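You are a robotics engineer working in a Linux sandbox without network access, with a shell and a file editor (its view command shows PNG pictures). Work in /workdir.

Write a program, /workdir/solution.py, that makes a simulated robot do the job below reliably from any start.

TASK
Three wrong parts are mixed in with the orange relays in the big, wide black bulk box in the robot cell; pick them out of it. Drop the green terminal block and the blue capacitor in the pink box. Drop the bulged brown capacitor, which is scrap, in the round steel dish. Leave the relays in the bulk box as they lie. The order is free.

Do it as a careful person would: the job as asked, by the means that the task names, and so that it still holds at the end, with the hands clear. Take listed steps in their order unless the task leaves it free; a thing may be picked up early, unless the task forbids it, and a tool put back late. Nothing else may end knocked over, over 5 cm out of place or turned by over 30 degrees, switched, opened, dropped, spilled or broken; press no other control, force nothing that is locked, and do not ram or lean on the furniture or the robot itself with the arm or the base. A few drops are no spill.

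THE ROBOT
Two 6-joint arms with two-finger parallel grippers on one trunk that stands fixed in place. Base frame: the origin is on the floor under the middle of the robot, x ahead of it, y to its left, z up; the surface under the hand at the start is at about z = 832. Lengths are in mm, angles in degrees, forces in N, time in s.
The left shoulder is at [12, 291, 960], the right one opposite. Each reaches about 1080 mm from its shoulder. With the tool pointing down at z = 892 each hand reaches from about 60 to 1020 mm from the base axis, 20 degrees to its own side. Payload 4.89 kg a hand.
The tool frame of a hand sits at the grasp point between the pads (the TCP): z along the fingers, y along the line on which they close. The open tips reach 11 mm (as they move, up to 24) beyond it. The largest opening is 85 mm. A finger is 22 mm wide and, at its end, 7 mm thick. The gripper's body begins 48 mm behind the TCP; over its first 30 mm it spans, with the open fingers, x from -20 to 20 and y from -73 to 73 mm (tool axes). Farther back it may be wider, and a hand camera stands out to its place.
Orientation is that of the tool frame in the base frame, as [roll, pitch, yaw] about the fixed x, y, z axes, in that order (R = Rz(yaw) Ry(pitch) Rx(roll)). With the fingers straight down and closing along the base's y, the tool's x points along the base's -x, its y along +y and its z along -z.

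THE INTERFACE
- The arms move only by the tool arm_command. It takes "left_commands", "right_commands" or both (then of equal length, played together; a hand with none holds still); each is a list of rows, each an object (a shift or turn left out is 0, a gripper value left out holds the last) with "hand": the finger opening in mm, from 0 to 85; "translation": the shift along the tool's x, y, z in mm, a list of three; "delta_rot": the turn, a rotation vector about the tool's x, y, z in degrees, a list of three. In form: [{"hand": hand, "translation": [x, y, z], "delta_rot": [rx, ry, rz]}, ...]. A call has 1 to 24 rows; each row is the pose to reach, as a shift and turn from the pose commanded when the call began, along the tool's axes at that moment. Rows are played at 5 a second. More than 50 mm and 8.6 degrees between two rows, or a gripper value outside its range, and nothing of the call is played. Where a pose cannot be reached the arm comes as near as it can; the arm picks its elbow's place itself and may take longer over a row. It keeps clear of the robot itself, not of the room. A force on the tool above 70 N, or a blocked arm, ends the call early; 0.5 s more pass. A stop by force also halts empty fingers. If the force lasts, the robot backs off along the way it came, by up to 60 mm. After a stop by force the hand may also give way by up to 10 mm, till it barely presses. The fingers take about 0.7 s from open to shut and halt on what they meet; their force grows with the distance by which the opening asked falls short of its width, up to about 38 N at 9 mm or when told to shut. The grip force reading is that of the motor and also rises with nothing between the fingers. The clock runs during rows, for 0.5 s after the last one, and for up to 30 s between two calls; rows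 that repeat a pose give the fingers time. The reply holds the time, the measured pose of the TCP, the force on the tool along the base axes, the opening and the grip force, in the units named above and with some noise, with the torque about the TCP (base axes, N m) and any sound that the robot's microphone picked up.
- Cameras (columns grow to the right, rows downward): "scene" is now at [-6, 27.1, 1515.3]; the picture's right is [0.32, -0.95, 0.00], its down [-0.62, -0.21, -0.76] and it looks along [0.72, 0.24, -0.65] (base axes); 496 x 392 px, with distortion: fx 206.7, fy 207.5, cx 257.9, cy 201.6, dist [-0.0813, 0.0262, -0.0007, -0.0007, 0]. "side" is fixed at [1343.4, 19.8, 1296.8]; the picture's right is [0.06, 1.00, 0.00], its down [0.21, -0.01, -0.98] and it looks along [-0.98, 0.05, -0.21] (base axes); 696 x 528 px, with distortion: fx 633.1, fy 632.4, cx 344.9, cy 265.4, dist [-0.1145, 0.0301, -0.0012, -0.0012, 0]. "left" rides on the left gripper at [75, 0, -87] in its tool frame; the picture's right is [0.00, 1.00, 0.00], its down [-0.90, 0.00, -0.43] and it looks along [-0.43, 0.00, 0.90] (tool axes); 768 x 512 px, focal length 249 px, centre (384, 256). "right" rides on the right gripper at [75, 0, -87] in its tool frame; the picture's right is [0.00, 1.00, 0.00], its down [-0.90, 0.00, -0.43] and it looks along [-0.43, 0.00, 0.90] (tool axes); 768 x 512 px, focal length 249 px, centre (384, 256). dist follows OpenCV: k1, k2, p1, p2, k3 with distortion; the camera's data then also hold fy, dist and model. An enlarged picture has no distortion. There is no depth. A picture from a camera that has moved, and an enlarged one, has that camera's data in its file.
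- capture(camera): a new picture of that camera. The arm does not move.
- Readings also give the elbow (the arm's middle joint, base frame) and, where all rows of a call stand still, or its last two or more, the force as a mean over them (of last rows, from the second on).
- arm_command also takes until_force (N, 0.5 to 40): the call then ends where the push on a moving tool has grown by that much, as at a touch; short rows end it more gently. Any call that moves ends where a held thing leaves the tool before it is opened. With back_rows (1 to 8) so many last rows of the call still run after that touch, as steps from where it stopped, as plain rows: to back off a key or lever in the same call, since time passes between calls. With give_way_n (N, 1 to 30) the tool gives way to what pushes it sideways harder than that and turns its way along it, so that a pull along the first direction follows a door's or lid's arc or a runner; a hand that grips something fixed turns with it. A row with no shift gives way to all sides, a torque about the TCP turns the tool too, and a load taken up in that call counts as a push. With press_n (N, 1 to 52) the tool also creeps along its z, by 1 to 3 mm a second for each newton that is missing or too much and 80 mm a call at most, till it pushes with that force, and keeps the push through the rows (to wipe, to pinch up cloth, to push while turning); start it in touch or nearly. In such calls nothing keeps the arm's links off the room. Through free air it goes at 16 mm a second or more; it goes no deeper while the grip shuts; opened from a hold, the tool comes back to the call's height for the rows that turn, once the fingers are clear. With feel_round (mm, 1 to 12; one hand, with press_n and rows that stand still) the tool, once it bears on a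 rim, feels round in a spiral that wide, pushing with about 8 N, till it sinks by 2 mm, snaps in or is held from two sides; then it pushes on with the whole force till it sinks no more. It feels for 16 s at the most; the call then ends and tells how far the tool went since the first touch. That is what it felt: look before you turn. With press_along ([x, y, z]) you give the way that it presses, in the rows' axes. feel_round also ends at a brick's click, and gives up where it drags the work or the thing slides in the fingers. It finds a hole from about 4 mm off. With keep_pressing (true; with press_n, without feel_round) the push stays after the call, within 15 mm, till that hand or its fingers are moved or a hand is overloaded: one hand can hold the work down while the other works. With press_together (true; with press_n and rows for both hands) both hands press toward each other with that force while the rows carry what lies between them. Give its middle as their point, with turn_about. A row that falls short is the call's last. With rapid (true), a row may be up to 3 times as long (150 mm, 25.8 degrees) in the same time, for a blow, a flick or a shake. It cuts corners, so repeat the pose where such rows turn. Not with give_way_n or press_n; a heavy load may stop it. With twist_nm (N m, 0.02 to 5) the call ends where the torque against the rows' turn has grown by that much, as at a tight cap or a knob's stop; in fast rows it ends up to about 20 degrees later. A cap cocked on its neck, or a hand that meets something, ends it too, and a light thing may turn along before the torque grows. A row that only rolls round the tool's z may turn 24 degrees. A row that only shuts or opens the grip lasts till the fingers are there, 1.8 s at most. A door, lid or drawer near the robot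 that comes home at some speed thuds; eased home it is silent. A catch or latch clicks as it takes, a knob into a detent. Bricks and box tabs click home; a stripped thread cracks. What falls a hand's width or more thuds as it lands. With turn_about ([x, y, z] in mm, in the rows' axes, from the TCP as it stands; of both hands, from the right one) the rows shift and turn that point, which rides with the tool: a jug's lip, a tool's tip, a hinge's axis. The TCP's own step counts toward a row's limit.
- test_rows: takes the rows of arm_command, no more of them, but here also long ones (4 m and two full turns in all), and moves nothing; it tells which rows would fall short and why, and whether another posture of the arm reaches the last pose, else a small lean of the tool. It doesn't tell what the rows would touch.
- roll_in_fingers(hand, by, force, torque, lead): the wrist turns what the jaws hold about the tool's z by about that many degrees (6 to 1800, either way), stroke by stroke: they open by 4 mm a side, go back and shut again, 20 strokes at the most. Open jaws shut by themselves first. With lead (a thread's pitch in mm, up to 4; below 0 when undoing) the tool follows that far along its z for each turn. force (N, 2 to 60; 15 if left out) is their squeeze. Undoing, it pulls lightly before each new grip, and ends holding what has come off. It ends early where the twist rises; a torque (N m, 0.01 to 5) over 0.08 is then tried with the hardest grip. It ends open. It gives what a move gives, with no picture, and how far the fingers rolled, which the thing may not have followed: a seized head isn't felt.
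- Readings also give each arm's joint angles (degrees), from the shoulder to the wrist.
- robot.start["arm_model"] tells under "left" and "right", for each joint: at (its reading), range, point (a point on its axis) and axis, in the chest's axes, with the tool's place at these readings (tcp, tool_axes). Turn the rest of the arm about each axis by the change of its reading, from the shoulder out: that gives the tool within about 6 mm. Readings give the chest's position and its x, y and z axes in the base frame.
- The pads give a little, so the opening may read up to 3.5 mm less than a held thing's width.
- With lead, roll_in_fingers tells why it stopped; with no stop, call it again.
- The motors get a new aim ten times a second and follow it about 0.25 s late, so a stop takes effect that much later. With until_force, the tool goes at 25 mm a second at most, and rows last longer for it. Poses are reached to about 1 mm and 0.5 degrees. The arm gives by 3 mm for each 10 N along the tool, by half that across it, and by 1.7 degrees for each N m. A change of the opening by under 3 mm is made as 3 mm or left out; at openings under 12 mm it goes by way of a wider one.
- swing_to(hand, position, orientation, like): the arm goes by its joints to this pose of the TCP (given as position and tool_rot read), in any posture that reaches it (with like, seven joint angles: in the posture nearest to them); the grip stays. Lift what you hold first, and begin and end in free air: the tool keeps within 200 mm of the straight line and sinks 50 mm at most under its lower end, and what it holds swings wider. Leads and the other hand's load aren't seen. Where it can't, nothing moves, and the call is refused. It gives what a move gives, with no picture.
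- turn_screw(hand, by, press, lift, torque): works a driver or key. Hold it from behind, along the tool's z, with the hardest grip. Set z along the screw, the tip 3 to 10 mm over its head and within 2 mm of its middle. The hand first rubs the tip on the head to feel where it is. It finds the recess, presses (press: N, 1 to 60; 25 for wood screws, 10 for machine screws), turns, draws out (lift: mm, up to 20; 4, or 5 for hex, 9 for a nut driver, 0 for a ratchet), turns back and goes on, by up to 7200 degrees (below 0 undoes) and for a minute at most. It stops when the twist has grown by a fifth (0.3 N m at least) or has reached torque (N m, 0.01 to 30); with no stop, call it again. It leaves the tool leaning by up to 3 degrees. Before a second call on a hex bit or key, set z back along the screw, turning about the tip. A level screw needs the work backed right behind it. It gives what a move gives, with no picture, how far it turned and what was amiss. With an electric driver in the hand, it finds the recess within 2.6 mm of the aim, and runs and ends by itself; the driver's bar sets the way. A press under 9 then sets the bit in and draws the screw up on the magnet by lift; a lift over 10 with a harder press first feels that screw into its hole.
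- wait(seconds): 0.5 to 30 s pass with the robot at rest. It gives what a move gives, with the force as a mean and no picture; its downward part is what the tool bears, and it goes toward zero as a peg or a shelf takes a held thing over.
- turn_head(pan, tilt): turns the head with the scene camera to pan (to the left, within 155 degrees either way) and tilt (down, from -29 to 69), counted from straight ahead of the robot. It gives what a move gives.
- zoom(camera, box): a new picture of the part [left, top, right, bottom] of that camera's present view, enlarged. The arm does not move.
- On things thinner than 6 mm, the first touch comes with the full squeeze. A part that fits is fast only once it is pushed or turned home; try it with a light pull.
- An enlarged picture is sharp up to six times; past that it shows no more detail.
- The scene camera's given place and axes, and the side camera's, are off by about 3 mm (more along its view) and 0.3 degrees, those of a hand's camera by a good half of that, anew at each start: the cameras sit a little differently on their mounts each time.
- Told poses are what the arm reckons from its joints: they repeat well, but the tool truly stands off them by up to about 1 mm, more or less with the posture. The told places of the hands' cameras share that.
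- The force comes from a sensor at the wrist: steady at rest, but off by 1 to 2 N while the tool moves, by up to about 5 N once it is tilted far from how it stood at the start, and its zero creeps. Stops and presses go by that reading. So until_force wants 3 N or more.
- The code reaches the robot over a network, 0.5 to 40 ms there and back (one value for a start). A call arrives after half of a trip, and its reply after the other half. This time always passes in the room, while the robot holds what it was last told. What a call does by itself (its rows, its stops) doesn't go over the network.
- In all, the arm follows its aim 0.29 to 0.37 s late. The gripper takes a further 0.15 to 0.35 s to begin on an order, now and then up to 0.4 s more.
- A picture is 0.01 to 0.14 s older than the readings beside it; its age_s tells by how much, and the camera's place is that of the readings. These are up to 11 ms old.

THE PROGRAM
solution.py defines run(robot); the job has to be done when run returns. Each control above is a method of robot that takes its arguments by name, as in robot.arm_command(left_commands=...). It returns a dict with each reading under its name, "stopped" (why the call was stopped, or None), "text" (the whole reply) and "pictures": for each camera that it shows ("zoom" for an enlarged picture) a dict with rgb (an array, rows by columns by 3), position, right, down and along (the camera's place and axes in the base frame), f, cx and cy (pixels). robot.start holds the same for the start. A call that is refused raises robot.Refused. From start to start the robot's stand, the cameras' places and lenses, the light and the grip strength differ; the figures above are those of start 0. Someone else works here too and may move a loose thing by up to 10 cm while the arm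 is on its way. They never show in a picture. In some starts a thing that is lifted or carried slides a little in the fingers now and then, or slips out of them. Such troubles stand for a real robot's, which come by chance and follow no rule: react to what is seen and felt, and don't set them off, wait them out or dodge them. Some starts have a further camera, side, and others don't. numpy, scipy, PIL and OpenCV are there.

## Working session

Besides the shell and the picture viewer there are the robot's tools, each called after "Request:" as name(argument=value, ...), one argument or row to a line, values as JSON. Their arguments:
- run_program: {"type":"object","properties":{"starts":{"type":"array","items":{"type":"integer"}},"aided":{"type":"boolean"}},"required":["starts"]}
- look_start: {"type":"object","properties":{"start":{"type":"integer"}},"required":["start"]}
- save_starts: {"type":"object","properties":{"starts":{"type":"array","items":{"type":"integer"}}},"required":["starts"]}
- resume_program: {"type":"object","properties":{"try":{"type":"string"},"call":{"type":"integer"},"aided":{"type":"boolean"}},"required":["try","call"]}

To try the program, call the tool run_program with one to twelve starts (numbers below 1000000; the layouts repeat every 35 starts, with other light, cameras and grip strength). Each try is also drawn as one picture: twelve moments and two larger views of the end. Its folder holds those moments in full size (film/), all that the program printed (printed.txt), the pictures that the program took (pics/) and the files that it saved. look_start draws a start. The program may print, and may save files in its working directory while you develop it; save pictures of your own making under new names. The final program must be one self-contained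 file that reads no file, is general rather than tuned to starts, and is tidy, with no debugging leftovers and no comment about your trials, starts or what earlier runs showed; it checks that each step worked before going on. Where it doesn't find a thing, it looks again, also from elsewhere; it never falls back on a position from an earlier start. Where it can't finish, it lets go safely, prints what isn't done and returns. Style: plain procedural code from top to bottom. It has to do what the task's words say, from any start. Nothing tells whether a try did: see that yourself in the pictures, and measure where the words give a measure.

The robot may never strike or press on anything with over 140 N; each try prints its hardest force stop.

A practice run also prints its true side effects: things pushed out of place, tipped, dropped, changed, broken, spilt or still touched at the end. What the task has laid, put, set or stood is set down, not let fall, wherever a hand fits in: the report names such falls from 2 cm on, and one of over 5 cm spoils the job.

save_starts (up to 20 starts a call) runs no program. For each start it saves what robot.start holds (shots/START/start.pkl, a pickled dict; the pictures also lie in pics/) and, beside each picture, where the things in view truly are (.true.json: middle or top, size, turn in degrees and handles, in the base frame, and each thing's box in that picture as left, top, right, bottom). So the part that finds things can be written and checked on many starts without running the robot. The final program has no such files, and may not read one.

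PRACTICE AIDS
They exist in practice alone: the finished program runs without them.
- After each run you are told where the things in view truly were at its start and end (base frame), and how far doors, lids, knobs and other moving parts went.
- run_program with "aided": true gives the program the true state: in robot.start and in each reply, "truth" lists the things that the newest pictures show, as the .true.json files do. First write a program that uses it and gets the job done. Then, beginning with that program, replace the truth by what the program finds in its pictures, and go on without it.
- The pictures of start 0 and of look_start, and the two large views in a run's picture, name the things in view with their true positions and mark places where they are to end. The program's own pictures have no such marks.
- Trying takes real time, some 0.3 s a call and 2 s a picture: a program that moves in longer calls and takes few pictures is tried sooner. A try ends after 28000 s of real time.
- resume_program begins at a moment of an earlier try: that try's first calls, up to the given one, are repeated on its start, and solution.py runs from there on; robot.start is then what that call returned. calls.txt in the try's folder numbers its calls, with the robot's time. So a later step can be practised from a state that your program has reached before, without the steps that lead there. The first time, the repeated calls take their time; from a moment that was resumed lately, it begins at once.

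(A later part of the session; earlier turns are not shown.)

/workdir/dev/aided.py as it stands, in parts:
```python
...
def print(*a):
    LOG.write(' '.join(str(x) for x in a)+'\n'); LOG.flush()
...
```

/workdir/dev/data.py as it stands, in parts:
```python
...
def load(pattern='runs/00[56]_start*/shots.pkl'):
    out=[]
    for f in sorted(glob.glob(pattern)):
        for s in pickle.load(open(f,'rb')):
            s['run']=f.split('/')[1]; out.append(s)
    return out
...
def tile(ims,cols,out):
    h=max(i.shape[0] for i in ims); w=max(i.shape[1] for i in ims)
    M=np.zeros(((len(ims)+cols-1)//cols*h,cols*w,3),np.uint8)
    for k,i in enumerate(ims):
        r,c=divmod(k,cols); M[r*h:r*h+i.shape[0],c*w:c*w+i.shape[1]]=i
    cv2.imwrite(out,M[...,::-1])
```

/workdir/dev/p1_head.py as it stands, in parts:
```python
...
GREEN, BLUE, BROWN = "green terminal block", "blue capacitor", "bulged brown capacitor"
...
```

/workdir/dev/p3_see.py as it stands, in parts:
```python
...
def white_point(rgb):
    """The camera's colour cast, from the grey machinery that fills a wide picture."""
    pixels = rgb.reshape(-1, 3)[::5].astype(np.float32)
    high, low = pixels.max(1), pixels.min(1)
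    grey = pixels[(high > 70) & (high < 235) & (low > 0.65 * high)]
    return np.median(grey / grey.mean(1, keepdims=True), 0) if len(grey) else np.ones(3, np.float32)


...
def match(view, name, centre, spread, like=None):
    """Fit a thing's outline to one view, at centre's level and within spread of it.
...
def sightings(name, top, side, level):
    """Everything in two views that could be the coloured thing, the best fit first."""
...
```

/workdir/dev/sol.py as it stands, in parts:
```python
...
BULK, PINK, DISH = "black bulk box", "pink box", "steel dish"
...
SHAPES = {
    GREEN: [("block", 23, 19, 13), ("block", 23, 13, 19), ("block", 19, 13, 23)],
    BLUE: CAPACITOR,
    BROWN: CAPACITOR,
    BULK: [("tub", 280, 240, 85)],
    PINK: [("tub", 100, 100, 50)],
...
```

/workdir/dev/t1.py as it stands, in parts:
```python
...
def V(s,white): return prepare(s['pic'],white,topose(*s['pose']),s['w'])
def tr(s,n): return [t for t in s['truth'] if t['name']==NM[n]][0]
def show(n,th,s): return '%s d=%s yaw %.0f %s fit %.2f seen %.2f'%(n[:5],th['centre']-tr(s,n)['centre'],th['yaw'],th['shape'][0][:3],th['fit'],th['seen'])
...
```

```bash
cd /workdir; cat dev/p3_see.py; cat dev/t1.py; cat dev/data.py
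```

```text
# ---------------------------------------------------------------- seeing

def project(view, points):
    """Pixel column and row of points, and their depth."""
    rays = np.asarray(points) - view["position"]
    depth = rays @ view["along"]
    scale = view["f"] / np.maximum(depth, 1)
    return view["cx"] + scale * (rays @ view["right"]), view["cy"] + scale * (rays @ view["down"]), depth


def at_level(view, points, level):
    """Where the camera's rays through points meet a level plane."""
    rays = np.asarray(points) - view["position"]
    return view["position"] + rays * ((level - view["position"][2]) / rays[..., 2])[..., None]


def crossing(first, first_point, second, second_point):
    """The point on the first camera's ray that comes nearest to the second camera's ray."""
    rays = np.column_stack([first_point - first["position"], second["position"] - second_point])
    along = np.linalg.lstsq(rays, second["position"] - first["position"], rcond=None)[0]
    return first["position"] + along[0] * rays[:, 0]


def white_point(rgb):
    """The camera's colour cast, from the grey machinery that fills a wide picture."""
    pixels = rgb.reshape(-1, 3)[::5].astype(np.float32)
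    high, low = pixels.max(1), pixels.min(1)
    grey = pixels[(high > 70) & (high < 235) & (low > 0.65 * high)]
    return np.median(grey / grey.mean(1, keepdims=True), 0) if len(grey) else np.ones(3, np.float32)


def prepare(picture, white, pose, opening):
    """Add to a picture its balanced colours and the mask of what the hand leaves in view."""
    view = dict(picture)
    rgb = cv2.GaussianBlur(view["rgb"].astype(np.float32) / (255 * white), (0, 0), 0.7)
    view["hue"], view["sat"], view["val"] = cv2.split(cv2.cvtColor(rgb, cv2.COLOR_RGB2HSV))
    free = np.ones(rgb.shape[:2], np.uint8)
    for piece in hand_pieces(opening)[:9]:
        column, row, depth = project(view, in_base(pose, piece))
        corners = np.column_stack([column, row])[depth > 5].round().astype(np.int32)
        cv2.fillConvexPoly(free, cv2.convexHull(corners), 0)
    view["free"] = cv2.erode(free, disc(view["f"] / 100)) > 0
    return view


def disc(radius):
    size = 2 * max(1, round(radius)) + 1
    return cv2.getStructuringElement(cv2.MORPH_ELLIPSE, (size, size))


def coloured(view, name, level):
    """Mask of the pixels that have a thing's colour; level is about the height where it lies."""
    if name == BULK:
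        grey = np.percentile(view["val"][view["free"]], 95)
        return (view["val"] < 0.38 * grey) | (view["sat"] > 0.3)
    low, high, saturation, brightness = COLOURS[RELAY if name == BROWN else name]
    mask = (view["hue"] >= low) & (view["hue"] <= high) & (view["sat"] > saturation)
    mask &= (view["val"] > brightness) & view["free"]
    if name != BROWN or not mask.any():
        return mask
    # Brown has the relays' hue, but lacks their wide bright faces.
    per_mm = view["f"] / (view["position"][2] - level)
    bright = mask & (view["val"] > max(0.5, 0.72 * np.percentile(view["val"][mask], 80)))
    faces = cv2.morphologyEx(bright.astype(np.uint8), cv2.MORPH_OPEN, disc(4 * per_mm))
    return mask & (cv2.dilate(faces, disc(1.5 * per_mm)) == 0)


def evidence(view, name, level):
    """Per pixel: 1 where it shows the thing's colour, -1 where it does not, 0 where it is hidden."""
    if name not in view:
        votes = np.full(view["val"].shape, -1, np.float32)
        if name in (BLUE, BROWN):
            votes[(view["sat"] < 0.36) & (view["val"] > 0.6)] = 0.3   # the white stripe and the gloss
        votes[coloured(view, name, level)] = 1
        view[name] = votes * view["free"]
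    return view[name]


def from_above(view, image, centre, half, step):
    """Resample an image on the level square round centre: rows run along x, columns along y."""
    offsets = np.arange(-round(half / step), round(half / step) + 1) * step
    x, y = np.meshgrid(offsets, offsets, indexing="ij")
    column, row, _ = project(view, centre + np.stack([x, y, 0 * x], -1))
    return cv2.remap(image, column.astype(np.float32), row.astype(np.float32), cv2.INTER_LINEAR)


def faces_of(shape):
    """The outlines of a shape's two ends, about its middle."""
    form, length, width, height = shape
    angles = np.radians(np.arange(0, 360, 15) + 7.5)
    cos, sin, one = np.cos(angles), np.sin(angles), np.ones(len(angles))
    if form == "roller":
        return [np.column_stack([end * one * length, cos * width, sin * height]) / 2 for end in (1, -1)]
    if form == "drum":
        return [np.column_stack([cos * length, sin * width, end * one * height]) / 2 for end in (1, -1)]
    corner, taper = (11, 4) if form == "tub" else (0, 0)
    rim = np.column_stack([np.sign(cos) * (length / 2 - corner) + corner * cos,
                           np.sign(sin) * (width / 2 - corner) + corner * sin, one * height / 2])
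    return [rim, rim * [1, 1, -1] - taper * np.column_stack([np.sign(cos), np.sign(sin), 0 * one])]


def stencil(view, thing, half, step):
    """The coloured part of a thing as the view shows it, on the grid of from_above."""
    centre, middle = thing["centre"], round(half / step)
    ends = [centre + face @ turn(thing["yaw"]).T for face in faces_of(thing["shape"])]
    flat = [np.int32(16 * ((at_level(view, end, centre[2]) - centre)[:, 1::-1] / step + middle)) for end in ends]
    image = np.zeros((2 * middle + 1, 2 * middle + 1), np.uint8)
    cv2.fillConvexPoly(image, cv2.convexHull(np.vstack(flat)), 1, shift=4)
    if thing["shape"][0] in ("roller", "drum"):
        for end, outline in zip(ends, flat):
            if (view["position"] - end.mean(0)) @ (end.mean(0) - centre) > 0:
                cv2.fillConvexPoly(image, cv2.convexHull(outline), 0, shift=4)
    return image.astype(np.float32)


def match(view, name, centre, spread, like=None):
    """Fit a thing's outline to one view, at centre's level and within spread of it.

    With like, its way of resting is kept and its yaw only trimmed. The result's fit is the overlap of
    outline and colour, from 0 to 1; seen is the share of the outline that the view could show.
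    """
    size = max(SHAPES[name][0][1:])
    step, half = size ** 0.5 / 11, 0.95 * size
    votes = from_above(view, evidence(view, name, centre[2]), centre, half + spread, step)
    best = {"score": -np.inf}

    def attempt(shape, yaw):
        thing = {"name": name, "shape": shape, "yaw": yaw, "centre": centre}
        outline = stencil(view, thing, half, step)
        scores = cv2.GaussianBlur(cv2.matchTemplate(votes, outline, cv2.TM_CCORR), (0, 0), 1.5)
        peak = np.array(np.unravel_index(scores.argmax(), scores.shape))
        if scores.max() > best["score"]:
            shift = np.append((peak - (len(scores) - 1) / 2) * step, 0)
            best.update(thing, centre=centre + shift, score=scores.max(), outline=outline, peak=peak)

    for shape in [] if like else SHAPES[name]:
        for yaw in [0] if shape[0] == "drum" else range(-90, 90, 10):
            attempt(shape, yaw)
    shape, yaw = (like or best)["shape"], (like or best)["yaw"]
    for trim in (0, -1, 1, -2, 2, -3.5, 3.5, -5, 5, -7, 7):
        attempt(shape, yaw + trim)
    inside, (row, column) = best.pop("outline") > 0, best.pop("peak")
    patch = votes[row:row + len(inside), column:column + len(inside)]
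    fringe = (cv2.dilate(inside.astype(np.uint8), disc(0.2 * size / step)) > 0) & ~inside
    own, shown = patch > 0.65, inside & (patch != 0)
    covered = (own & inside).sum() + min((~own & inside & (patch > 0)).sum(), (own & inside).sum())
    best["fit"] = covered / max(shown.sum() + (own & fringe).sum(), 1)
    best["seen"] = shown.sum() / max(inside.sum(), 1)
    return best


def in_stereo(name, top, side, centre, spread):
    """Fit a thing near centre in two views: the top one gives its place, the other one its height."""
    thing = match(top, name, centre, spread)
    for _ in range(2):
        other = match(side, name, thing["centre"], spread, thing)
        thing = match(top, name, crossing(top, thing["centre"], side, other["centre"]), spread / 2, thing)
    return dict(thing, fit=min(thing["fit"], other["fit"] + 0.15), seen=min(thing["seen"], other["seen"]))


def sightings(name, top, side, level):
    """Everything in two views that could be the coloured thing, the best fit first."""
    _, length, width, _ = SHAPES[name][0]
    radius = width / 4 * top["f"] / (top["position"][2] - level)
    mask = cv2.morphologyEx((evidence(top, name, level) == 1).astype(np.uint8), cv2.MORPH_CLOSE, disc(radius))
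    mask = cv2.morphologyEx(mask, cv2.MORPH_OPEN, disc(radius / 2))
    _, _, stats, middles = cv2.connectedComponentsWithStats(mask)
    agreement = cv2.blur(evidence(side, name, level), (round(width * side["f"] / 330),) * 2)
    levels = level + np.arange(-140.0, 80.0, 2)
    things = []
    for blob in 1 + np.argsort(-stats[1:, cv2.CC_STAT_AREA])[:8]:
        ray = ((middles[blob, 0] - top["cx"]) * top["right"] + (middles[blob, 1] - top["cy"]) * top["down"]
               + top["f"] * top["along"])
        if ray[2] > -0.5 * np.linalg.norm(ray):
            continue
        points = at_level(top, np.tile(top["position"] + ray, (len(levels), 1)), levels)
        column, row, _ = project(side, points)
        votes = cv2.remap(agreement, np.float32([column]), np.float32([row]), cv2.INTER_LINEAR, borderValue=-1)[0]
        if votes.max() > 0.1:
            things.append(in_stereo(name, top, side, points[(votes - abs(levels - level) / 500).argmax()], length / 2))
    return sorted(things, key=lambda thing: -thing["fit"])


def relay_heap(first, second, ahead):
    """The middle of the relays: on the level where the orange of two views coincides best."""
    best = (0, None)
    for level in np.arange(first["position"][2] - 650, first["position"][2] - 150, 4):
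        centre = np.append(ahead, level)
        one, two = (from_above(view, np.float32(coloured(view, RELAY, level)), centre, 450, 3) for view in (first, second))
        shared = cv2.blur(one * two, (61, 61))
        score = shared.max() * (one * two).sum() / max((one + two).sum(), 1)
        if score > best[0] and shared.max() > 0.04:
            best = (score, centre + np.append(np.argwhere(shared > 0.8 * shared.max()).mean(0) * 3 - 450, 0))
    return best[1]


def find_dish(views, centre, spread, heights):
    """Find the dish by its round rim, within spread of centre, with its middle at one of the heights."""
    shape, step = SHAPES[DISH][0], 1.5
    x, y = np.mgrid[-34:35, -34:35] * step
    ring = np.exp(-((np.hypot(x, y) - shape[1] / 2 + 0.5) / 1.2) ** 2)
    ring = (ring / ring.sum() * np.exp(2j * np.arctan2(y, x))).astype(np.complex64)
    best = {"fit": -1}
    for height in heights:
        rim, scores = np.array([*centre[:2], height + shape[3] / 2]), 0
        for view in views:
            grey = cv2.GaussianBlur(np.log(view["val"] + 0.1), (0, 0), view["f"] / 400)
            flat = from_above(view, grey, rim, spread + 51, step)
            free = cv2.erode(from_above(view, np.float32(view["free"]), rim, spread + 51, step), disc(2))
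            slope = cv2.Sobel(flat, cv2.CV_32F, 0, 1) + 1j * cv2.Sobel(flat, cv2.CV_32F, 1, 0)
            edges = (free * slope ** 2 / (abs(slope) ** 2 + 0.03)).astype(np.complex64)
            scores += sum(cv2.matchTemplate(part(edges).copy(), part(ring).copy(), cv2.TM_CCORR)
                          for part in (np.real, np.imag)) / len(views)
        if scores.max() > best["fit"]:
            shift = (np.array(np.unravel_index(scores.argmax(), scores.shape)) - (len(scores) - 1) / 2) * step
            best = {"name": DISH, "shape": shape, "yaw": 0, "fit": scores.max(), "seen": 1,
                    "centre": np.array([*(centre[:2] + shift), height])}
    return best
import sys,time; sys.path.insert(0,'dev')
from data import *
import sol
from sol import *
np.set_printoptions(precision=1,suppress=True,linewidth=200)
NM={GREEN:GREEN,BLUE:BLUE,BROWN:BROWN,BULK:BULK,PINK:'pink antistatic box',DISH:DISH}
def topose(p,R):
    cell={'now':{'left_position':p,'left_tool_rot':Rotation.from_matrix(R).as_euler('xyz',degrees=True),'left_joint angles':[0]*7}}
    q=present_pose(cell); assert np.abs(tool_axes(q)-R).max()<1e-6; return q
def V(s,white): return prepare(s['pic'],white,topose(*s['pose']),s['w'])
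def tr(s,n): return [t for t in s['truth'] if t['name']==NM[n]][0]
def show(n,th,s): return '%s d=%s yaw %.0f %s fit %.2f seen %.2f'%(n[:5],th['centre']-tr(s,n)['centre'],th['yaw'],th['shape'][0][:3],th['fit'],th['seen'])
if __name__=='__main__':
  L=load('runs/007_start*/shots.pkl')
  for run in sorted(set(s['run'] for s in L)):
    S={}
    for s in L:
        if s['run']==run: S.setdefault(s['tag'],s)
    w=white_point(S['over']['pic']['rgb'])
    a,b=V(S['over'],w),V(S['over2'],w)
    t=time.time(); heap=relay_heap(a,b,np.array([650,0.])); t1=time.time()
    box=in_stereo(BULK,b,a,heap+[0,0,28],90); t2=time.time()
    pk=sightings(PINK,a,b,heap[2]+30); t3=time.time()
    d=find_dish([a,b],heap,450,heap[2]+np.arange(-20,70,4)); t4=time.time()
    print(run,heap,show(BULK,box,S['over']),'|',show(PINK,pk[0],S['over']) if pk else None,'|',show(DISH,d,S['over']),np.diff([t,t1,t2,t3,t4]))
import pickle, glob, numpy as np, cv2
def load(pattern='runs/00[56]_start*/shots.pkl'):
    out=[]
    for f in sorted(glob.glob(pattern)):
        for s in pickle.load(open(f,'rb')):
            s['run']=f.split('/')[1]; out.append(s)
    return out
def proj(c,P):
    d=np.asarray(P,float)-c['position']; z=d@c['along']
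    return np.stack([c['cx']+c['f']*(d@c['right'])/z,c['cy']+c['f']*(d@c['down'])/z],-1)
def tile(ims,cols,out):
    h=max(i.shape[0] for i in ims); w=max(i.shape[1] for i in ims)
    M=np.zeros(((len(ims)+cols-1)//cols*h,cols*w,3),np.uint8)
    for k,i in enumerate(ims):
        r,c=divmod(k,cols); M[r*h:r*h+i.shape[0],c*w:c*w+i.shape[1]]=i
    cv2.imwrite(out,M[...,::-1])
```

```bash
cd /workdir; cat dev/aided.py
```

```text
import numpy as np, pickle
from scipy.spatial.transform import Rotation as Rot
D=np.diag([-1.,1,-1]); UP=np.array([0,0,1.])
S={}
LOG=open('log.txt','w')
def print(*a):
    LOG.write(' '.join(str(x) for x in a)+'\n'); LOG.flush()
def pose(h='left'):
    r=S['r']; return np.array(r[h+'_position'],float), Rot.from_euler('xyz',r[h+'_tool_rot'],degrees=True).as_matrix()
def note(r,tag):
    for t in r.get('truth') or []:
        n=t['name']
        if 'relay' in n: continue
        o=S['T'].get(n)
        if o is not None and (np.linalg.norm(np.array(o['centre'])-t['centre'])>2.5 or abs(o['yaw']-t['yaw'])>5) and n!=S.get('held'):
            print('   MOVED',n,o['centre'],'->',t['centre'],t['yaw'],t['tilt'],'during',tag,'tcp',pose()[0])
        S['T'][n]=t
def go(p,R,hand=None,h='left',step=30,tag='',**kw):
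    p0,R0=pose(h)
    d=R0.T@(np.array(p)-p0); w=Rot.from_matrix(R0.T@R).as_rotvec(degrees=True)
    n=int(min(24,max(1,np.ceil(np.linalg.norm(d)/step),np.ceil(np.linalg.norm(w)/7))))
    rows=[{'translation':list(d*(i+1)/n),'delta_rot':list(w*(i+1)/n)} for i in range(n)]
    if hand is not None:
        for x in rows: x['hand']=hand
    r=S['r']=S['robot'].arm_command(**{h+'_commands':rows},**kw)
    extra=[l for l in r['text'].split('\n') if not l.startswith(('time_s','left_','right_','chest','head','left joints','right joints','stops so'))]
    if extra: print('   ',tag,r['time_s'],extra,r['left_position'],r['left_gripper_width'])
    note(r,tag)
    return r
def snap(tag,zoom=None,cam='left'):
    r=S['robot'].capture(camera=cam); note(r,tag)
    c=r['pictures'][cam]
    S['L'].append(dict(tag=tag,pic=c,truth=list(S['T'].values())+[t for t in r['truth'] if 'relay' in t['name']],pose=pose(),w=S['r']['left_gripper_width']))
    if zoom is not None:
        d=np.array(zoom[0])-c['position']; z=d@c['along']; u=c['cx']+c['f']*(d@c['right'])/z; v=c['cy']+c['f']*(d@c['down'])/z; h=zoom[1]*c['f']/z
        H,W=c['rgb'].shape[:2]
        r=S['robot'].zoom(camera=cam,box=[int(max(0,u-h*W/H)),int(max(0,v-h)),int(min(W,u+h*W/H)),int(min(H,v+h))])
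        S['L'].append(dict(S['L'][-1],tag='zoom '+tag,pic=r['pictures']['zoom']))
def stretch(p,R):
    W=p-242*R[:,2]-np.array([60,420,960.])
    ang=np.arctan2(W[1],W[0])+np.arcsin(134/np.hypot(W[0],W[1]))
    a=np.array([np.cos(ang),np.sin(ang),0]); n=np.array([-a[1],a[0],0])
    e=np.cross(R[:,2],n); e/=np.linalg.norm(e)
    q=W-100*e
    return np.hypot(q@a,q[2])
def frame(yaw,pitch=0,roll=0):
    return Rot.from_euler('z',yaw,degrees=True).as_matrix()@Rot.from_euler('y',-pitch,degrees=True).as_matrix()@Rot.from_euler('x',-roll,degrees=True).as_matrix()@D
def run(robot):
    S.update(robot=robot,r=robot.start,T={},L=[]); note(robot.start,'start')
    p,R=pose('right'); go([p[0],p[1],1340],D,h='right',tag='park'); go([310,-260,1340],D,h='right',tag='park')
    snap('start')
    go([620,0,1230],D,tag='over'); snap('over'); S['r']=robot.turn_head(pan=0,tilt=38); snap('head',([700,0,960],260),'scene'); go([600,-100,1180],D,tag='over2'); snap('over2',(S['T']['green terminal block']['centre'],130))
    T=S['T']; box=np.array(T['black bulk box']['centre'])
    for name,dest,off in (('green terminal block','pink antistatic box',18),('blue capacitor','pink antistatic box',-15),('bulged brown capacitor','steel dish',0)):
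        for attempt in range(4):
            t=T[name]; c=np.array(t['centre']); floor=t['foot_top_z'][0]+(2 if 'cap' in name else 0)
            width=18 if 'cap' in name else 23
            yaw=(t['yaw']-90+90)%180-90
            best=None
            for pitch in range(-30,36,3):
                for roll in range(-12,13,3):
                    R=frame(yaw,pitch,roll)
                    low=max(abs(11*R[2,0])+abs((width/2+13)*R[2,1]),0)
                    tip=c+R[:,2]*(c[2]-floor-1.5-low)/-R[2,2]
                    g=tip-23.5*R[:,2]; hi=g-R[:,2]*115
                    if max(stretch(g,R),stretch(hi,R))<803:
                        cost=abs(pitch)+1.7*abs(roll)+(100 if pitch>15 else 0)
                        if best is None or cost<best[0]: best=(cost,pitch,roll,g,hi,R)
            if best is None: print('no reach',name,c); break
            _,pitch,roll,g,hi,R=best
            print(name,'attempt',attempt,c,'yaw',yaw,'lean',pitch,roll)
            if floor<930 or floor>965: print('odd place'); snap('odd'); break
            go(hi,R,hand=width+16,tag='hover'); snap('hover '+name,(c,60))
            if np.linalg.norm(T[name]['centre']-c)>3: continue
            go(g-R[:,2]*25,R,tag='down',step=20)
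            if np.linalg.norm(T[name]['centre']-c)>3: go(hi,R,tag='back'); continue
            go(g,R,tag='down2',until_force=5); snap('grasp '+name)
            if np.linalg.norm(T[name]['centre']-c)>3: go(hi,R,tag='back'); continue
            S['held']=name
            r=go(pose()[0],R,hand=width-10,tag='close'); w=r['left_gripper_width']; print('   grip',w,r['left_gripper_force'],r['left_force'])
            def rel():
                p,Rn=pose(); return np.round(Rn.T@(np.array(T[name]['centre'])-p),1),T[name]['yaw'],T[name]['tilt'],S['r']['left_gripper_width']
            print('   in hand',rel())
            r=go(hi,R,tag='lift',step=20); print('   in hand',rel())
            def lost():
                if S['r']['left_gripper_width']>width-6 and not S['r']['stopped']: return False
                note(robot.wait(seconds=1.5),'w'); snap('lost '+name); S['held']=None; print('   LOST at',pose()[0],'now',T[name]); 
                p,Rn=pose(); go([p[0],p[1],max(p[2],1075)],Rn,tag='up'); return True
            if lost(): continue
            ok=False
            for k in range(3):
                d=np.array(T[dest]['centre'])
                r=go([d[0]+off,d[1],1085],D,tag='carry'); print('   in hand',rel())
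                if lost(): break
                snap('above '+dest)
                if np.linalg.norm(T[dest]['centre']-d)<3: ok=True; break
            if not ok: continue
            r=go([d[0]+off,d[1],d[2]+40],D,tag='lower',step=20)
            r=go([d[0]+off,d[1],d[2]+13],D,tag='lower2',until_force=4); print('   in hand',rel())
            go(pose()[0],D,hand=width+10,tag='open')
            go([d[0]+off,d[1],1100],D,tag='up'); snap('after '+name); S['held']=None
            print('   placed',T[name]['centre'],T[dest]['centre'])
            break
    go([620,0,1230],D,hand=85,tag='over'); snap('end')
    pickle.dump(S['L'],open('shots.pkl','wb'))
```

```bash
cd /workdir; cat > dev/t2.py <<'E'
import sys,time; sys.path.insert(0,'dev')
from t1 import *
L=load('runs/007_start*/shots.pkl')
for run in sorted(set(s['run'] for s in L)):
    S={}
    for s in L:
        if s['run']==run: S.setdefault(s['tag'],s)
    w=white_point(S['over']['pic']['rgb'])
    a,b=V(S['over'],w),V(S['over2'],w)
    print(run)
    for n in (GREEN,BLUE,BROWN):
        t=time.time()
        s=sightings(n,b,a,949)
        print('  ',' | '.join(show(n,x,S['over2']) for x in s[:3]),'%.1fs'%(time.time()-t))
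E
cat dev/p1_head.py dev/p2_hand.py dev/p3_see.py > dev/sol.py; python3 dev/t2.py
```

```text
007_start15
   green d=[0.2 1.2 1. ] yaw -77 blo fit 0.89 seen 1.00 0.3s
   blue  d=[ 0.8  2.1 -3. ] yaw 5 rol fit 0.93 seen 1.00 0.2s
   bulge d=[-0.4  2.8 -2.6] yaw 0 rol fit 0.76 seen 0.98 | bulge d=[ 92.1 -17.6 -18.9] yaw 59 rol fit 0.53 seen 0.93 0.4s
007_start16
   green d=[2.  1.2 4.3] yaw -81 blo fit 0.88 seen 1.00 0.3s
   blue  d=[ 1.9  1.9 -1.4] yaw 2 rol fit 0.93 seen 1.00 0.3s
   bulge d=[ 90.6 -17.2 -12.4] yaw 54 rol fit 0.51 seen 0.90 0.3s
007_start17
   green d=[ 0.6 -1.6 -0.8] yaw -90 blo fit 0.87 seen 1.00 0.4s
   blue  d=[ 0.7 -0.3 -1.7] yaw 2 rol fit 0.94 seen 1.00 0.4s
   bulge d=[-0.5  0.1 -1.1] yaw 0 rol fit 0.83 seen 1.00 | bulge d=[ 83.8 -13.1  -5.8] yaw 70 rol fit 0.50 seen 0.96 0.5s
007_start18
   green d=[1.1 0.5 1. ] yaw -84 blo fit 0.90 seen 1.00 0.3s
   blue  d=[ 0.6  2.2 -2.5] yaw 5 rol fit 0.91 seen 1.00 0.3s
    0.0s
007_start19
   green d=[ 0.5 -1.5  2.4] yaw -88 blo fit 0.92 seen 1.00 0.4s
   blue  d=[ 1.4  0.3 -0.1] yaw 6 rol fit 0.89 seen 1.00 | blue  d=[106.4 525.7   0.8] yaw -48 rol fit 0.00 seen 1.00 0.4s
   bulge d=[-0.3 -0.2 -1.2] yaw 0 rol fit 0.74 seen 0.99 0.2s
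007_start20
   green d=[ 0.2 -0.8  3.1] yaw -89 blo fit 0.92 seen 1.00 0.3s
   blue  d=[-0.1 -0.4 -1.6] yaw 2 rol fit 0.91 seen 1.00 0.3s
   bulge d=[ 86.2 -15.5  -7.1] yaw 59 rol fit 0.55 seen 0.98 | bulge d=[100.4  34.5 -18.1] yaw -2 dru fit 0.55 seen 0.95 | bulge d=[ 50.8 -29.8   4.8] yaw -2 dru fit 0.54 seen 0.99 0.9s
007_start21
   green d=[ 2.  -0.3  5. ] yaw -81 blo fit 0.90 seen 1.00 0.4s
   blue  d=[ 2.2  0.1 -0.1] yaw -1 rol fit 0.96 seen 1.00 0.3s
   bulge d=[ 88.5 -16.7  -8.4] yaw 59 rol fit 0.54 seen 0.95 | bulge d=[ 97.2  35.5 -11.7] yaw 2 dru fit 0.53 seen 0.98 0.5s
007_start22
   green d=[-2.1 -1.6  1.7] yaw -90 blo fit 0.91 seen 0.99 0.3s
   blue  d=[-1.  -0.5 -1.3] yaw -1 rol fit 0.94 seen 1.00 0.3s
   bulge d=[-2.1 -0.3 -1.5] yaw 0 rol fit 0.85 seen 1.00 | bulge d=[112.  -29.9 -47.3] yaw 59 rol fit 0.58 seen 0.98 | bulge d=[ 49.  -29.9   3.8] yaw -11 dru fit 0.54 seen 1.00 1.2s
007_start23
   green d=[-3.1 -0.1  6.3] yaw -84 blo fit 0.93 seen 1.00 0.3s
   blue  d=[-2.3  0.5  1.9] yaw 2 rol fit 0.93 seen 1.00 0.2s
   bulge d=[ 82.4 -16.3  -4.8] yaw 53 rol fit 0.50 seen 0.99 0.3s
007_start24
   green d=[ 3.8 -1.9  4.4] yaw -84 blo fit 0.92 seen 1.00 0.3s
   blue  d=[ 4.2 -1.5 -1.5] yaw 0 rol fit 0.94 seen 0.99 0.2s
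   bulge d=[ 98.1  34.4 -10.2] yaw -1 dru fit 0.54 seen 0.94 | bulge d=[ 90.2 -17.1  -6.1] yaw 62 rol fit 0.52 seen 0.94 0.6s
007_start25
   green d=[-3.   0.7  3.7] yaw -86 blo fit 0.93 seen 1.00 0.3s
   blue  d=[-1.9  0.9 -1.9] yaw -1 rol fit 0.93 seen 1.00 0.3s
   bulge d=[-2.4  1.3 -2. ] yaw 0 rol fit 0.77 seen 0.99 0.4s
007_start26
   green d=[ 0.1 -0.6  5.7] yaw -88 blo fit 0.94 seen 1.00 0.2s
   blue  d=[-0.   0.9  4.2] yaw -1 rol fit 0.90 seen 1.00 0.2s
   bulge d=[-1.7  2.   4.6] yaw -2 rol fit 0.84 seen 1.00 | bulge d=[ 50.3 -28.6   8.1] yaw 4 dru fit 0.55 seen 0.99 | bulge d=[ 83.  -14.1  -1.5] yaw 59 rol fit 0.55 seen 0.97 1.0s
```

```bash
cd /workdir; python3 - <<'E'
import sys; sys.path.insert(0,'dev')
from data import *
L=load('runs/007_start1[5]/shots.pkl')
for s in L: print(s['tag'],s['pose'][0].round(0),s['w'],s['pic']['rgb'].shape,round(s['pic']['f']))
S={}
for s in L: S.setdefault(s['tag'],s)
tile([S[k]['pic']['rgb'] for k in ['over','over2','hover green terminal block','grasp green terminal block']],2,'/tmp/v/a.png')
E
```

```text
start [ 441.  174. 1222.] 85.0 (512, 768, 3) 249
over [ 619.    0. 1230.] 85.0 (512, 768, 3) 249
head [ 620.    0. 1230.] 85.0 (392, 496, 3) 283
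zoom head [ 620.    0. 1230.] 85.0 (388, 496, 3) 656
over2 [ 600. -100. 1180.] 85.0 (512, 768, 3) 249
zoom over2 [ 600. -100. 1180.] 85.0 (512, 768, 3) 701
hover green terminal block [ 680. -120. 1080.] 38.6 (512, 768, 3) 249
zoom hover green terminal block [ 680. -120. 1080.] 38.6 (512, 768, 3) 982
grasp green terminal block [ 680. -120.  965.] 38.6 (512, 768, 3) 249
above pink antistatic box [ 776.  178. 1084.] 23.0 (512, 768, 3) 249
after green terminal block [ 776.  178. 1099.] 32.8 (512, 768, 3) 249
hover blue capacitor [ 633. -160. 1081.] 32.8 (512, 768, 3) 249
zoom hover blue capacitor [ 633. -160. 1081.] 32.8 (512, 768, 3) 977
grasp blue capacitor [ 634. -160.  966.] 32.8 (512, 768, 3) 249
above pink antistatic box [ 743.  178. 1085.] 17.6 (512, 768, 3) 249
after blue capacitor [ 742.  178. 1100.] 28.1 (512, 768, 3) 249
hover bulged brown capacitor [ 668. -184. 1080.] 33.9 (512, 768, 3) 249
zoom hover bulged brown capacitor [ 668. -184. 1080.] 33.9 (512, 768, 3) 982
grasp bulged brown capacitor [ 686. -185.  967.] 33.9 (512, 768, 3) 249
above steel dish [ 619.   50. 1086.] 17.2 (512, 768, 3) 249
after bulged brown capacitor [ 619.   50. 1100.] 28.5 (512, 768, 3) 249
end [ 621.   -0. 1229.] 84.6 (512, 768, 3) 249
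```

View /tmp/v/a.png

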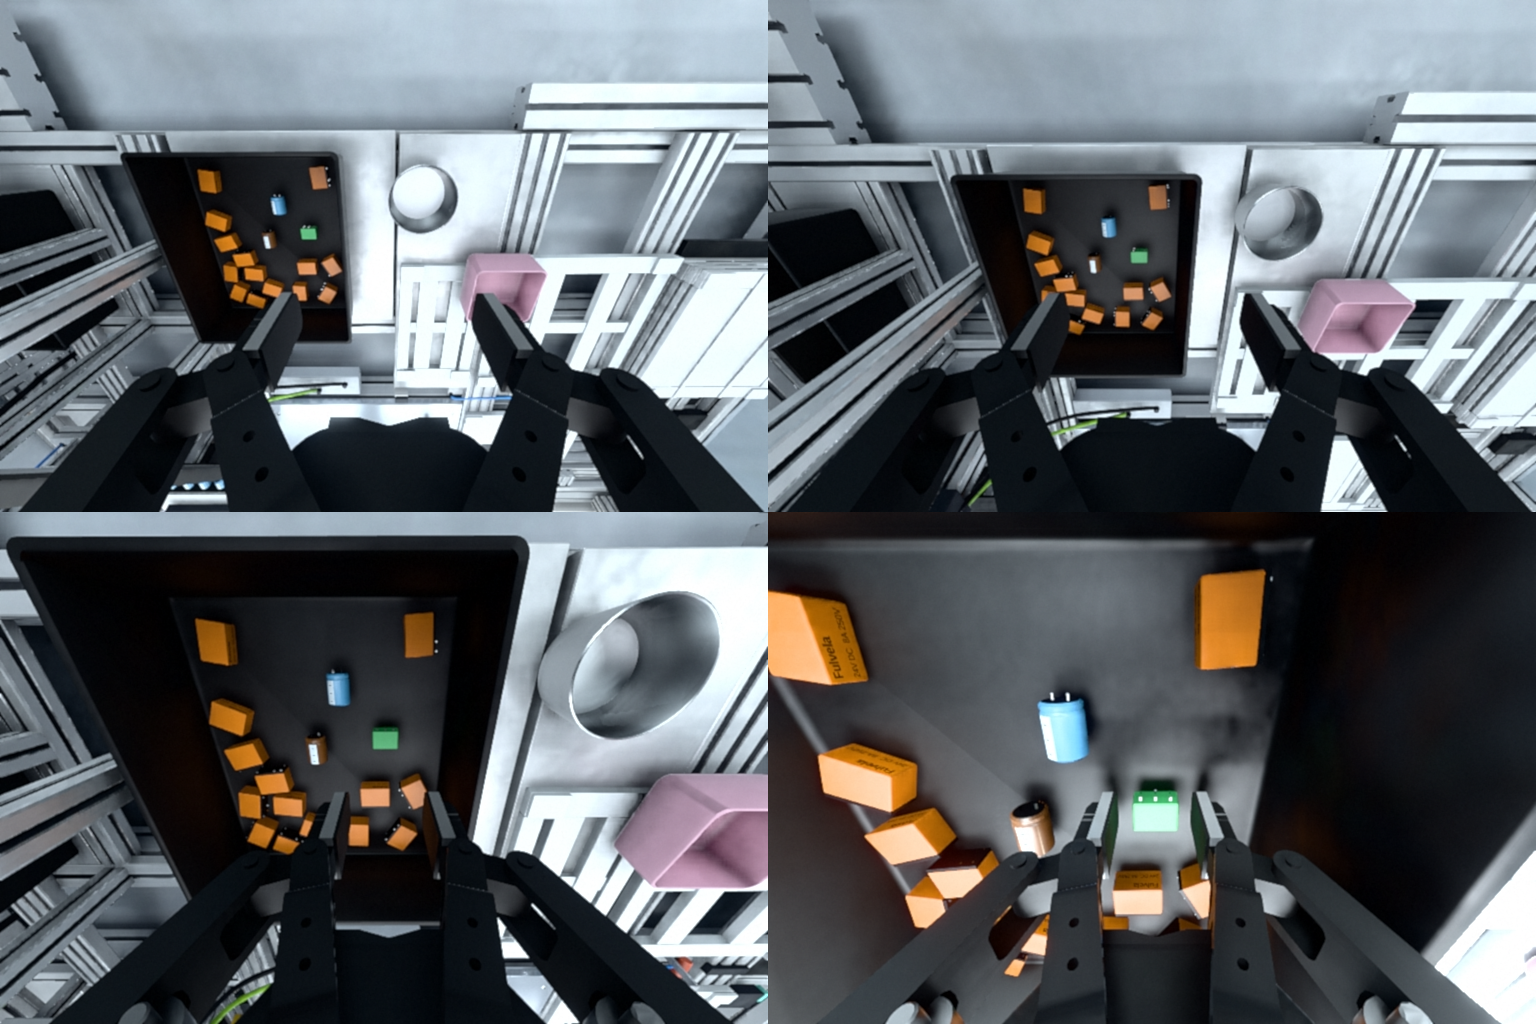

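```bash
cd /workdir; cat > dev/t2.py <<'E'
import sys,time; sys.path.insert(0,'dev')
from t1 import *
L=load('runs/007_start*/shots.pkl')
for run in sorted(set(s['run'] for s in L)):
    S={}
    for s in L:
        if s['run']==run: S.setdefault(s['tag'],s)
    w=white_point(S['over']['pic']['rgb'])
    z=V(S['zoom over2'],w)
    print(run)
    for n in (GREEN,BLUE,BROWN):
        t=time.time()
        for k in ('hover ','zoom hover '):
            if k+n not in S: continue
            s=sightings(n,V(S[k+n],w),z,949)
            print('  ',k[:1],' | '.join(show(n,x,S[k+n]) for x in s[:2]))
E
python3 dev/t2.py
```

```text
007_start15
   h green d=[ 0.6  1.8 -0.3] yaw -92 blo fit 0.89 seen 1.00
   z green d=[0.2 2.2 0.5] yaw -92 blo fit 0.93 seen 1.00
   h blue  d=[ 0.7  2.1 -1.3] yaw 4 rol fit 0.90 seen 1.00
   z blue  d=[ 2.7  2.  -6. ] yaw 0 rol fit 0.91 seen 1.00
   h bulge d=[ 2.4  1.5 -5.8] yaw -1 rol fit 0.87 seen 1.00
   z bulge d=[ 0.3  2.2 -1.5] yaw 1 rol fit 0.87 seen 1.00
007_start16
   h green d=[2.5 1.8 3.4] yaw -89 blo fit 0.95 seen 1.00
   z green d=[-1.3  1.9 10. ] yaw -90 blo fit 0.92 seen 1.00
   h blue  d=[1.1 2.2 2.7] yaw 5 rol fit 0.84 seen 1.00
   z blue  d=[ 3.4  1.5 -1.8] yaw -1 rol fit 0.90 seen 1.00
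   h bulge d=[1.2 0.9 0.6] yaw 1 rol fit 0.80 seen 1.00
   z bulge d=[0.1 1.6 3.1] yaw -1 rol fit 0.83 seen 1.00
007_start17
   h green d=[-0.4 -0.8  3.8] yaw -91 blo fit 0.95 seen 1.00
   z green d=[-1.4 -0.5  5.8] yaw -88 blo fit 0.92 seen 1.00
   h blue  d=[-0.3  0.1  1.2] yaw 4 rol fit 0.90 seen 1.00
   z blue  d=[ 0.2 -0.4 -0. ] yaw -1 rol fit 0.89 seen 1.00
   h bulge d=[ 0.1 -1.  -0.6] yaw 1 rol fit 0.83 seen 1.00
   z bulge d=[-0.1 -0.7 -0.5] yaw 1 rol fit 0.86 seen 1.00
007_start18
   h green d=[0.5 1.1 1. ] yaw -88 blo fit 0.92 seen 1.00
   z green d=[-1.7  1.4  5. ] yaw -90 blo fit 0.92 seen 1.00
   h blue  d=[ 0.6  1.9 -3.7] yaw 5 rol fit 0.87 seen 1.00
   z blue  d=[ 2.7  1.1 -8.2] yaw 0 rol fit 0.92 seen 0.99
   h bulge d=[ 1.3  1.1 -4.2] yaw 0 rol fit 0.76 seen 1.00
   z bulge d=[ 1.3  1.5 -3.8] yaw -1 rol fit 0.85 seen 1.00
007_start19
   h green d=[ 3.1 -1.  -3.3] yaw -88 blo fit 0.90 seen 1.00
   z green d=[-0.1 -0.6  3.2] yaw -92 blo fit 0.92 seen 1.00
   h blue  d=[ 0.4 -0.4  2.8] yaw 5 rol fit 0.83 seen 1.00
   z blue  d=[ 1.  -0.6 -0.2] yaw -1 rol fit 0.89 seen 1.00
   h bulge d=[ 0.9 -1.1 -1.7] yaw -1 rol fit 0.80 seen 0.99
   z bulge d=[-0.1 -0.7  0.6] yaw -1 rol fit 0.84 seen 1.00
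007_start20
   h green d=[-4.7  0.3 13. ] yaw -92 blo fit 0.97 seen 1.00
   z green d=[-4.8  0.7 13.1] yaw -92 blo fit 0.89 seen 1.00
   h blue  d=[-3.1  0.6  4.6] yaw 1 rol fit 0.83 seen 1.00
   z blue  d=[-1.6  0.3  2.4] yaw -1 rol fit 0.85 seen 1.00
   h bulge d=[-1.8 -0.3  0.1] yaw 1 rol fit 0.84 seen 1.00 | bulge d=[  99.8 -100.6  -79.6] yaw -76 rol fit 0.55 seen 0.40
   z bulge d=[-1.7 -0.2  0.6] yaw 1 rol fit 0.87 seen 1.00
007_start21
   h green d=[ 3.2 -0.8  0.9] yaw -90 blo fit 0.91 seen 1.00
   z green d=[ 2.  -0.3  3.2] yaw -90 blo fit 0.94 seen 1.00
   h blue  d=[1.3 0.3 2.4] yaw 4 rol fit 0.88 seen 1.00
   z blue  d=[ 3.9 -0.2 -2. ] yaw 1 rol fit 0.90 seen 1.00
   h bulge d=[ 1.5 -0.3  1.1] yaw -1 rol fit 0.85 seen 0.99 | bulge d=[ 73.  -83.9 -34.5] yaw -64 rol fit 0.47 seen 0.28
   z bulge d=[ 1.6 -0.   1.7] yaw -1 rol fit 0.88 seen 1.00
007_start22
   h green d=[-0.8 -1.3  0.3] yaw -90 blo fit 0.93 seen 1.00
   z green d=[-0.8 -0.9  0.6] yaw -88 blo fit 0.93 seen 1.00
   h blue  d=[-0.6 -0.7 -1.3] yaw 2 rol fit 0.87 seen 1.00
   z blue  d=[ 0.7 -1.  -3. ] yaw -1 rol fit 0.89 seen 1.00
   h bulge d=[ 0.3 -1.6 -4.5] yaw 0 rol fit 0.86 seen 1.00
   z bulge d=[-0.8 -1.2 -1.3] yaw 1 rol fit 0.87 seen 1.00
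007_start23
   h green d=[-3.1 -0.2  7.4] yaw -90 blo fit 0.96 seen 1.00
   z green d=[-4.9  0.2 11.3] yaw -92 blo fit 0.90 seen 1.00
   h blue  d=[-6.6  0.8 14.4] yaw 3 rol fit 0.79 seen 0.98
   z blue  d=[-6.7  0.2 12.7] yaw -1 rol fit 0.80 seen 1.00
   h bulge d=[-7.1 -0.2  8.6] yaw 1 rol fit 0.77 seen 0.99
   z bulge d=[-7.9  0.  10.9] yaw -1 rol fit 0.79 seen 1.00
007_start24
   h green d=[ 2.8 -1.7  6.7] yaw -91 blo fit 0.93 seen 1.00
   z green d=[-0.1 -1.2 12.1] yaw -93 blo fit 0.90 seen 1.00
   h blue  d=[ 2.9 -0.8  1.6] yaw 3 rol fit 0.84 seen 0.99
   z blue  d=[ 4.2 -1.1  0.1] yaw -1 rol fit 0.88 seen 1.00
   h bulge d=[ 2.9 -1.6  0.7] yaw 1 rol fit 0.79 seen 0.99
   z bulge d=[ 1.2 -1.   4.7] yaw -1 rol fit 0.84 seen 1.00
007_start25
   h green d=[-2.9  1.5  4.5] yaw -92 blo fit 0.95 seen 1.00
   z green d=[-4.5  1.8  8.3] yaw -88 blo fit 0.91 seen 0.99
   h blue  d=[-4.3  1.9  6.5] yaw 1 rol fit 0.84 seen 1.00
   z blue  d=[-4.5  1.9  6.9] yaw 1 rol fit 0.83 seen 1.00
   h bulge d=[-5.2  1.2  2.3] yaw -1 rol fit 0.81 seen 1.00
   z bulge d=[-4.7  1.6  3.2] yaw -1 rol fit 0.85 seen 1.00
007_start26
   h green d=[ 1.  -0.3  5. ] yaw -91 blo fit 0.94 seen 1.00
   z green d=[-0.  -0.1  6.6] yaw -92 blo fit 0.92 seen 1.00
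   h blue  d=[0.7 0.8 1.8] yaw 4 rol fit 0.86 seen 1.00
   z blue  d=[ 1.9 -0.  -0.4] yaw -1 rol fit 0.88 seen 1.00
   h bulge d=[-0.8 -0.2  2.2] yaw -1 rol fit 0.83 seen 1.00
   z bulge d=[ 0.8 -0.2  0.7] yaw -1 rol fit 0.88 seen 1.00
```

```bash
cd /workdir; cat > dev/t3.py <<'E'
import sys,time; sys.path.insert(0,'dev')
from t1 import *
L=load('runs/00[67]_start*/shots.pkl')
ims=[]
for run in sorted(set(s['run'] for s in L)):
    S={}
    for s in L:
        if s['run']==run: S.setdefault(s['tag'],s)
    w=white_point(S['over']['pic']['rgb'])
    out=[]
    for k in ('over','over2','hover '+GREEN,'hover '+BROWN):
        if k not in S: continue
        v=V(S[k],w); c=np.array(tr(S[k],BULK)['centre'])
        t=time.time()
        th=match(v,BULK,c+[9,-7,0],40,{'shape':SHAPES[BULK][0],'yaw':0})
        out.append('%s y%.0f f%.2f s%.2f'%(th['centre'][:2]-c[:2],th['yaw'],th['fit'],th['seen']))
        if run[-2:] in ('15','20','23'): ims.append(np.dstack([np.uint8(127+127*v[BULK])]*3)//2+v['rgb']//2)
    print(run,c,' | '.join(out),'%.1f'%(time.time()-t))
tile([cv2.resize(i,None,fx=.6,fy=.6,interpolation=cv2.INTER_AREA) for i in ims],4,'/tmp/v/a.png')
E
python3 dev/t3.py
```

```text
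006_start10 [ 750. -225.  978.] [  9.  -19.2] y0 f0.84 s0.72 | [-6.2 -5.5] y-1 f0.90 s0.72 | [-6.2 -5.5] y0 f0.89 s0.71 0.1
006_start11 [ 700. -175.  978.] [ -3.2 -11.6] y1 f0.85 s0.87 | [-9.3 -7. ] y-1 f0.88 s0.71 | [-9.3  3.6] y1 f0.89 s0.70 0.2
006_start12 [ 750. -225.  978.] [  9.  -16.1] y0 f0.83 s0.73 | [-4.7 -2.4] y-1 f0.88 s0.72 | [-3.2 -0.9] y-1 f0.87 s0.70 0.3
006_start13 [ 700. -175.  978.] [-3.2 -8.5] y1 f0.83 s0.86 | [-4.7  0.6] y-1 f0.87 s0.69 | [-6.2  3.6] y0 f0.90 s0.70 0.2
006_start14 [ 750. -219.  978.] [  9.  -19.2] y0 f0.84 s0.73 | [-4.7 -2.4] y-1 f0.89 s0.72 | [-3.2 -4. ] y-1 f0.89 s0.70 0.3
006_start3 [ 700. -125.  978.] [-3.2 -2.4] y0 f0.84 s0.86 | [-6.2 -4. ] y-1 f0.88 s0.70 | [-16.9   0.6] y0 f0.89 s0.68 0.2
006_start4 [ 750. -225.  978.] [ -3.2 -17.6] y2 f0.83 s0.76 | [-6.2 -0.9] y-1 f0.89 s0.72 | [-6.2  0.6] y-1 f0.89 s0.70 0.3
006_start5 [ 700. -175.  978.] [ -6.2 -14.6] y2 f0.81 s0.87 | [-6.2 -5.5] y-1 f0.88 s0.70 | [-7.7 -5.5] y-1 f0.83 s0.71 0.3
006_start6 [ 700. -125.  978.] [-0.1 -0.9] y0 f0.85 s0.86 | [-4.7 -2.4] y0 f0.89 s0.69 | [-6.2  2.1] y0 f0.89 s0.70 0.2
006_start7 [ 750. -225.  978.] [ -0.1 -17.6] y1 f0.85 s0.75 | [-3.2 -0.9] y0 f0.90 s0.71 | [-1.6 -2.4] y0 f0.89 s0.70 0.2
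006_start8 [ 699. -173.  978.] [ -1.6 -10. ] y1 f0.84 s0.86 | [-6.2 -0.9] y0 f0.90 s0.70 | [-6.2 -0.9] y-1 f0.88 s0.70 0.3
006_start9 [ 700. -125.  978.] [-3.2 -2.4] y0 f0.80 s0.86 | [-4.7 -4. ] y-1 f0.89 s0.70 | [-12.3  -4. ] y-2 f0.88 s0.69 0.2
007_start15 [ 700. -175.  978.] [-0.1 -8.5] y2 f0.84 s0.85 | [4.4 0.6] y0 f0.84 s0.85 | [-1.6  2.1] y0 f0.89 s0.68 | [-4.7  2.1] y0 f0.89 s0.69 0.2
007_start16 [ 700. -175.  978.] [ -1.6 -10. ] y2 f0.82 s0.86 | [-1.6  0.6] y0 f0.87 s0.85 | [-1.6  0.6] y-1 f0.90 s0.68 | [-3.2  0.6] y-1 f0.91 s0.69 0.2
007_start17 [ 700. -175.  978.] [ -1.6 -11.6] y2 f0.84 s0.86 | [-0.1 -0.9] y0 f0.84 s0.85 | [-4.7 -2.4] y-1 f0.88 s0.69 | [-6.2 -0.9] y0 f0.91 s0.70 0.2
007_start18 [ 700. -175.  978.] [-1.6 -8.5] y1 f0.82 s0.86 | [-1.6  0.6] y0 f0.83 s0.85 | [-3.2 -0.9] y-1 f0.87 s0.68 | [-4.7  0.6] y0 f0.90 s0.70 0.2
007_start19 [ 700. -175.  978.] [ -1.6 -11.6] y1 f0.85 s0.86 | [ 2.9 -0.9] y0 f0.87 s0.84 | [-3.2 -0.9] y0 f0.90 s0.68 | [-4.7 -0.9] y0 f0.91 s0.69 0.3
007_start20 [ 700. -175.  978.] [ -1.6 -11.6] y1 f0.83 s0.86 | [-3.2 -2.4] y1 f0.83 s0.84 | [-6.2 -2.4] y-1 f0.87 s0.69 | [-7.7 -2.4] y0 f0.83 s0.70 0.3
007_start21 [ 700. -175.  978.] [  1.4 -10. ] y1 f0.83 s0.85 | [ 7.5 -0.9] y0 f0.89 s0.84 | [-1.6 -2.4] y0 f0.89 s0.68 | [-3.2  0.6] y-1 f0.91 s0.68 0.2
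007_start22 [ 700. -175.  978.] [ -3.2 -11.6] y1 f0.84 s0.86 | [ 1.4 -2.4] y0 f0.86 s0.84 | [-4.7 -2.4] y0 f0.90 s0.69 | [-6.2 -2.4] y0 f0.91 s0.70 0.2
007_start23 [ 700. -173.  978.] [ -3.2 -11.6] y1 f0.83 s0.86 | [-1.6 -0.9] y0 f0.85 s0.85 | [-9.3 -4. ] y-1 f0.88 s0.71 | [-9.3 -0.9] y-1 f0.87 s0.70 0.2
007_start24 [ 700. -175.  978.] [  2.9 -13.1] y1 f0.82 s0.85 | [ 2.9 -4. ] y0 f0.85 s0.84 | [-0.1 -5.5] y-1 f0.88 s0.68 | [-1.6 -2.4] y0 f0.84 s0.69 0.2
007_start25 [ 700. -175.  978.] [-4.7 -8.5] y1 f0.80 s0.87 | [-3.2 -0.9] y0 f0.83 s0.85 | [-7.7  0.6] y0 f0.89 s0.70 | [-12.3   0.6] y0 f0.90 s0.71 0.2
007_start26 [ 700. -175.  978.] [ -1.6 -13.1] y1 f0.82 s0.86 | [-0.1 -2.4] y1 f0.85 s0.84 | [-4.7 -5.5] y-1 f0.86 s0.69 | [-4.7 -2.4] y0 f0.84 s0.69 0.2
```

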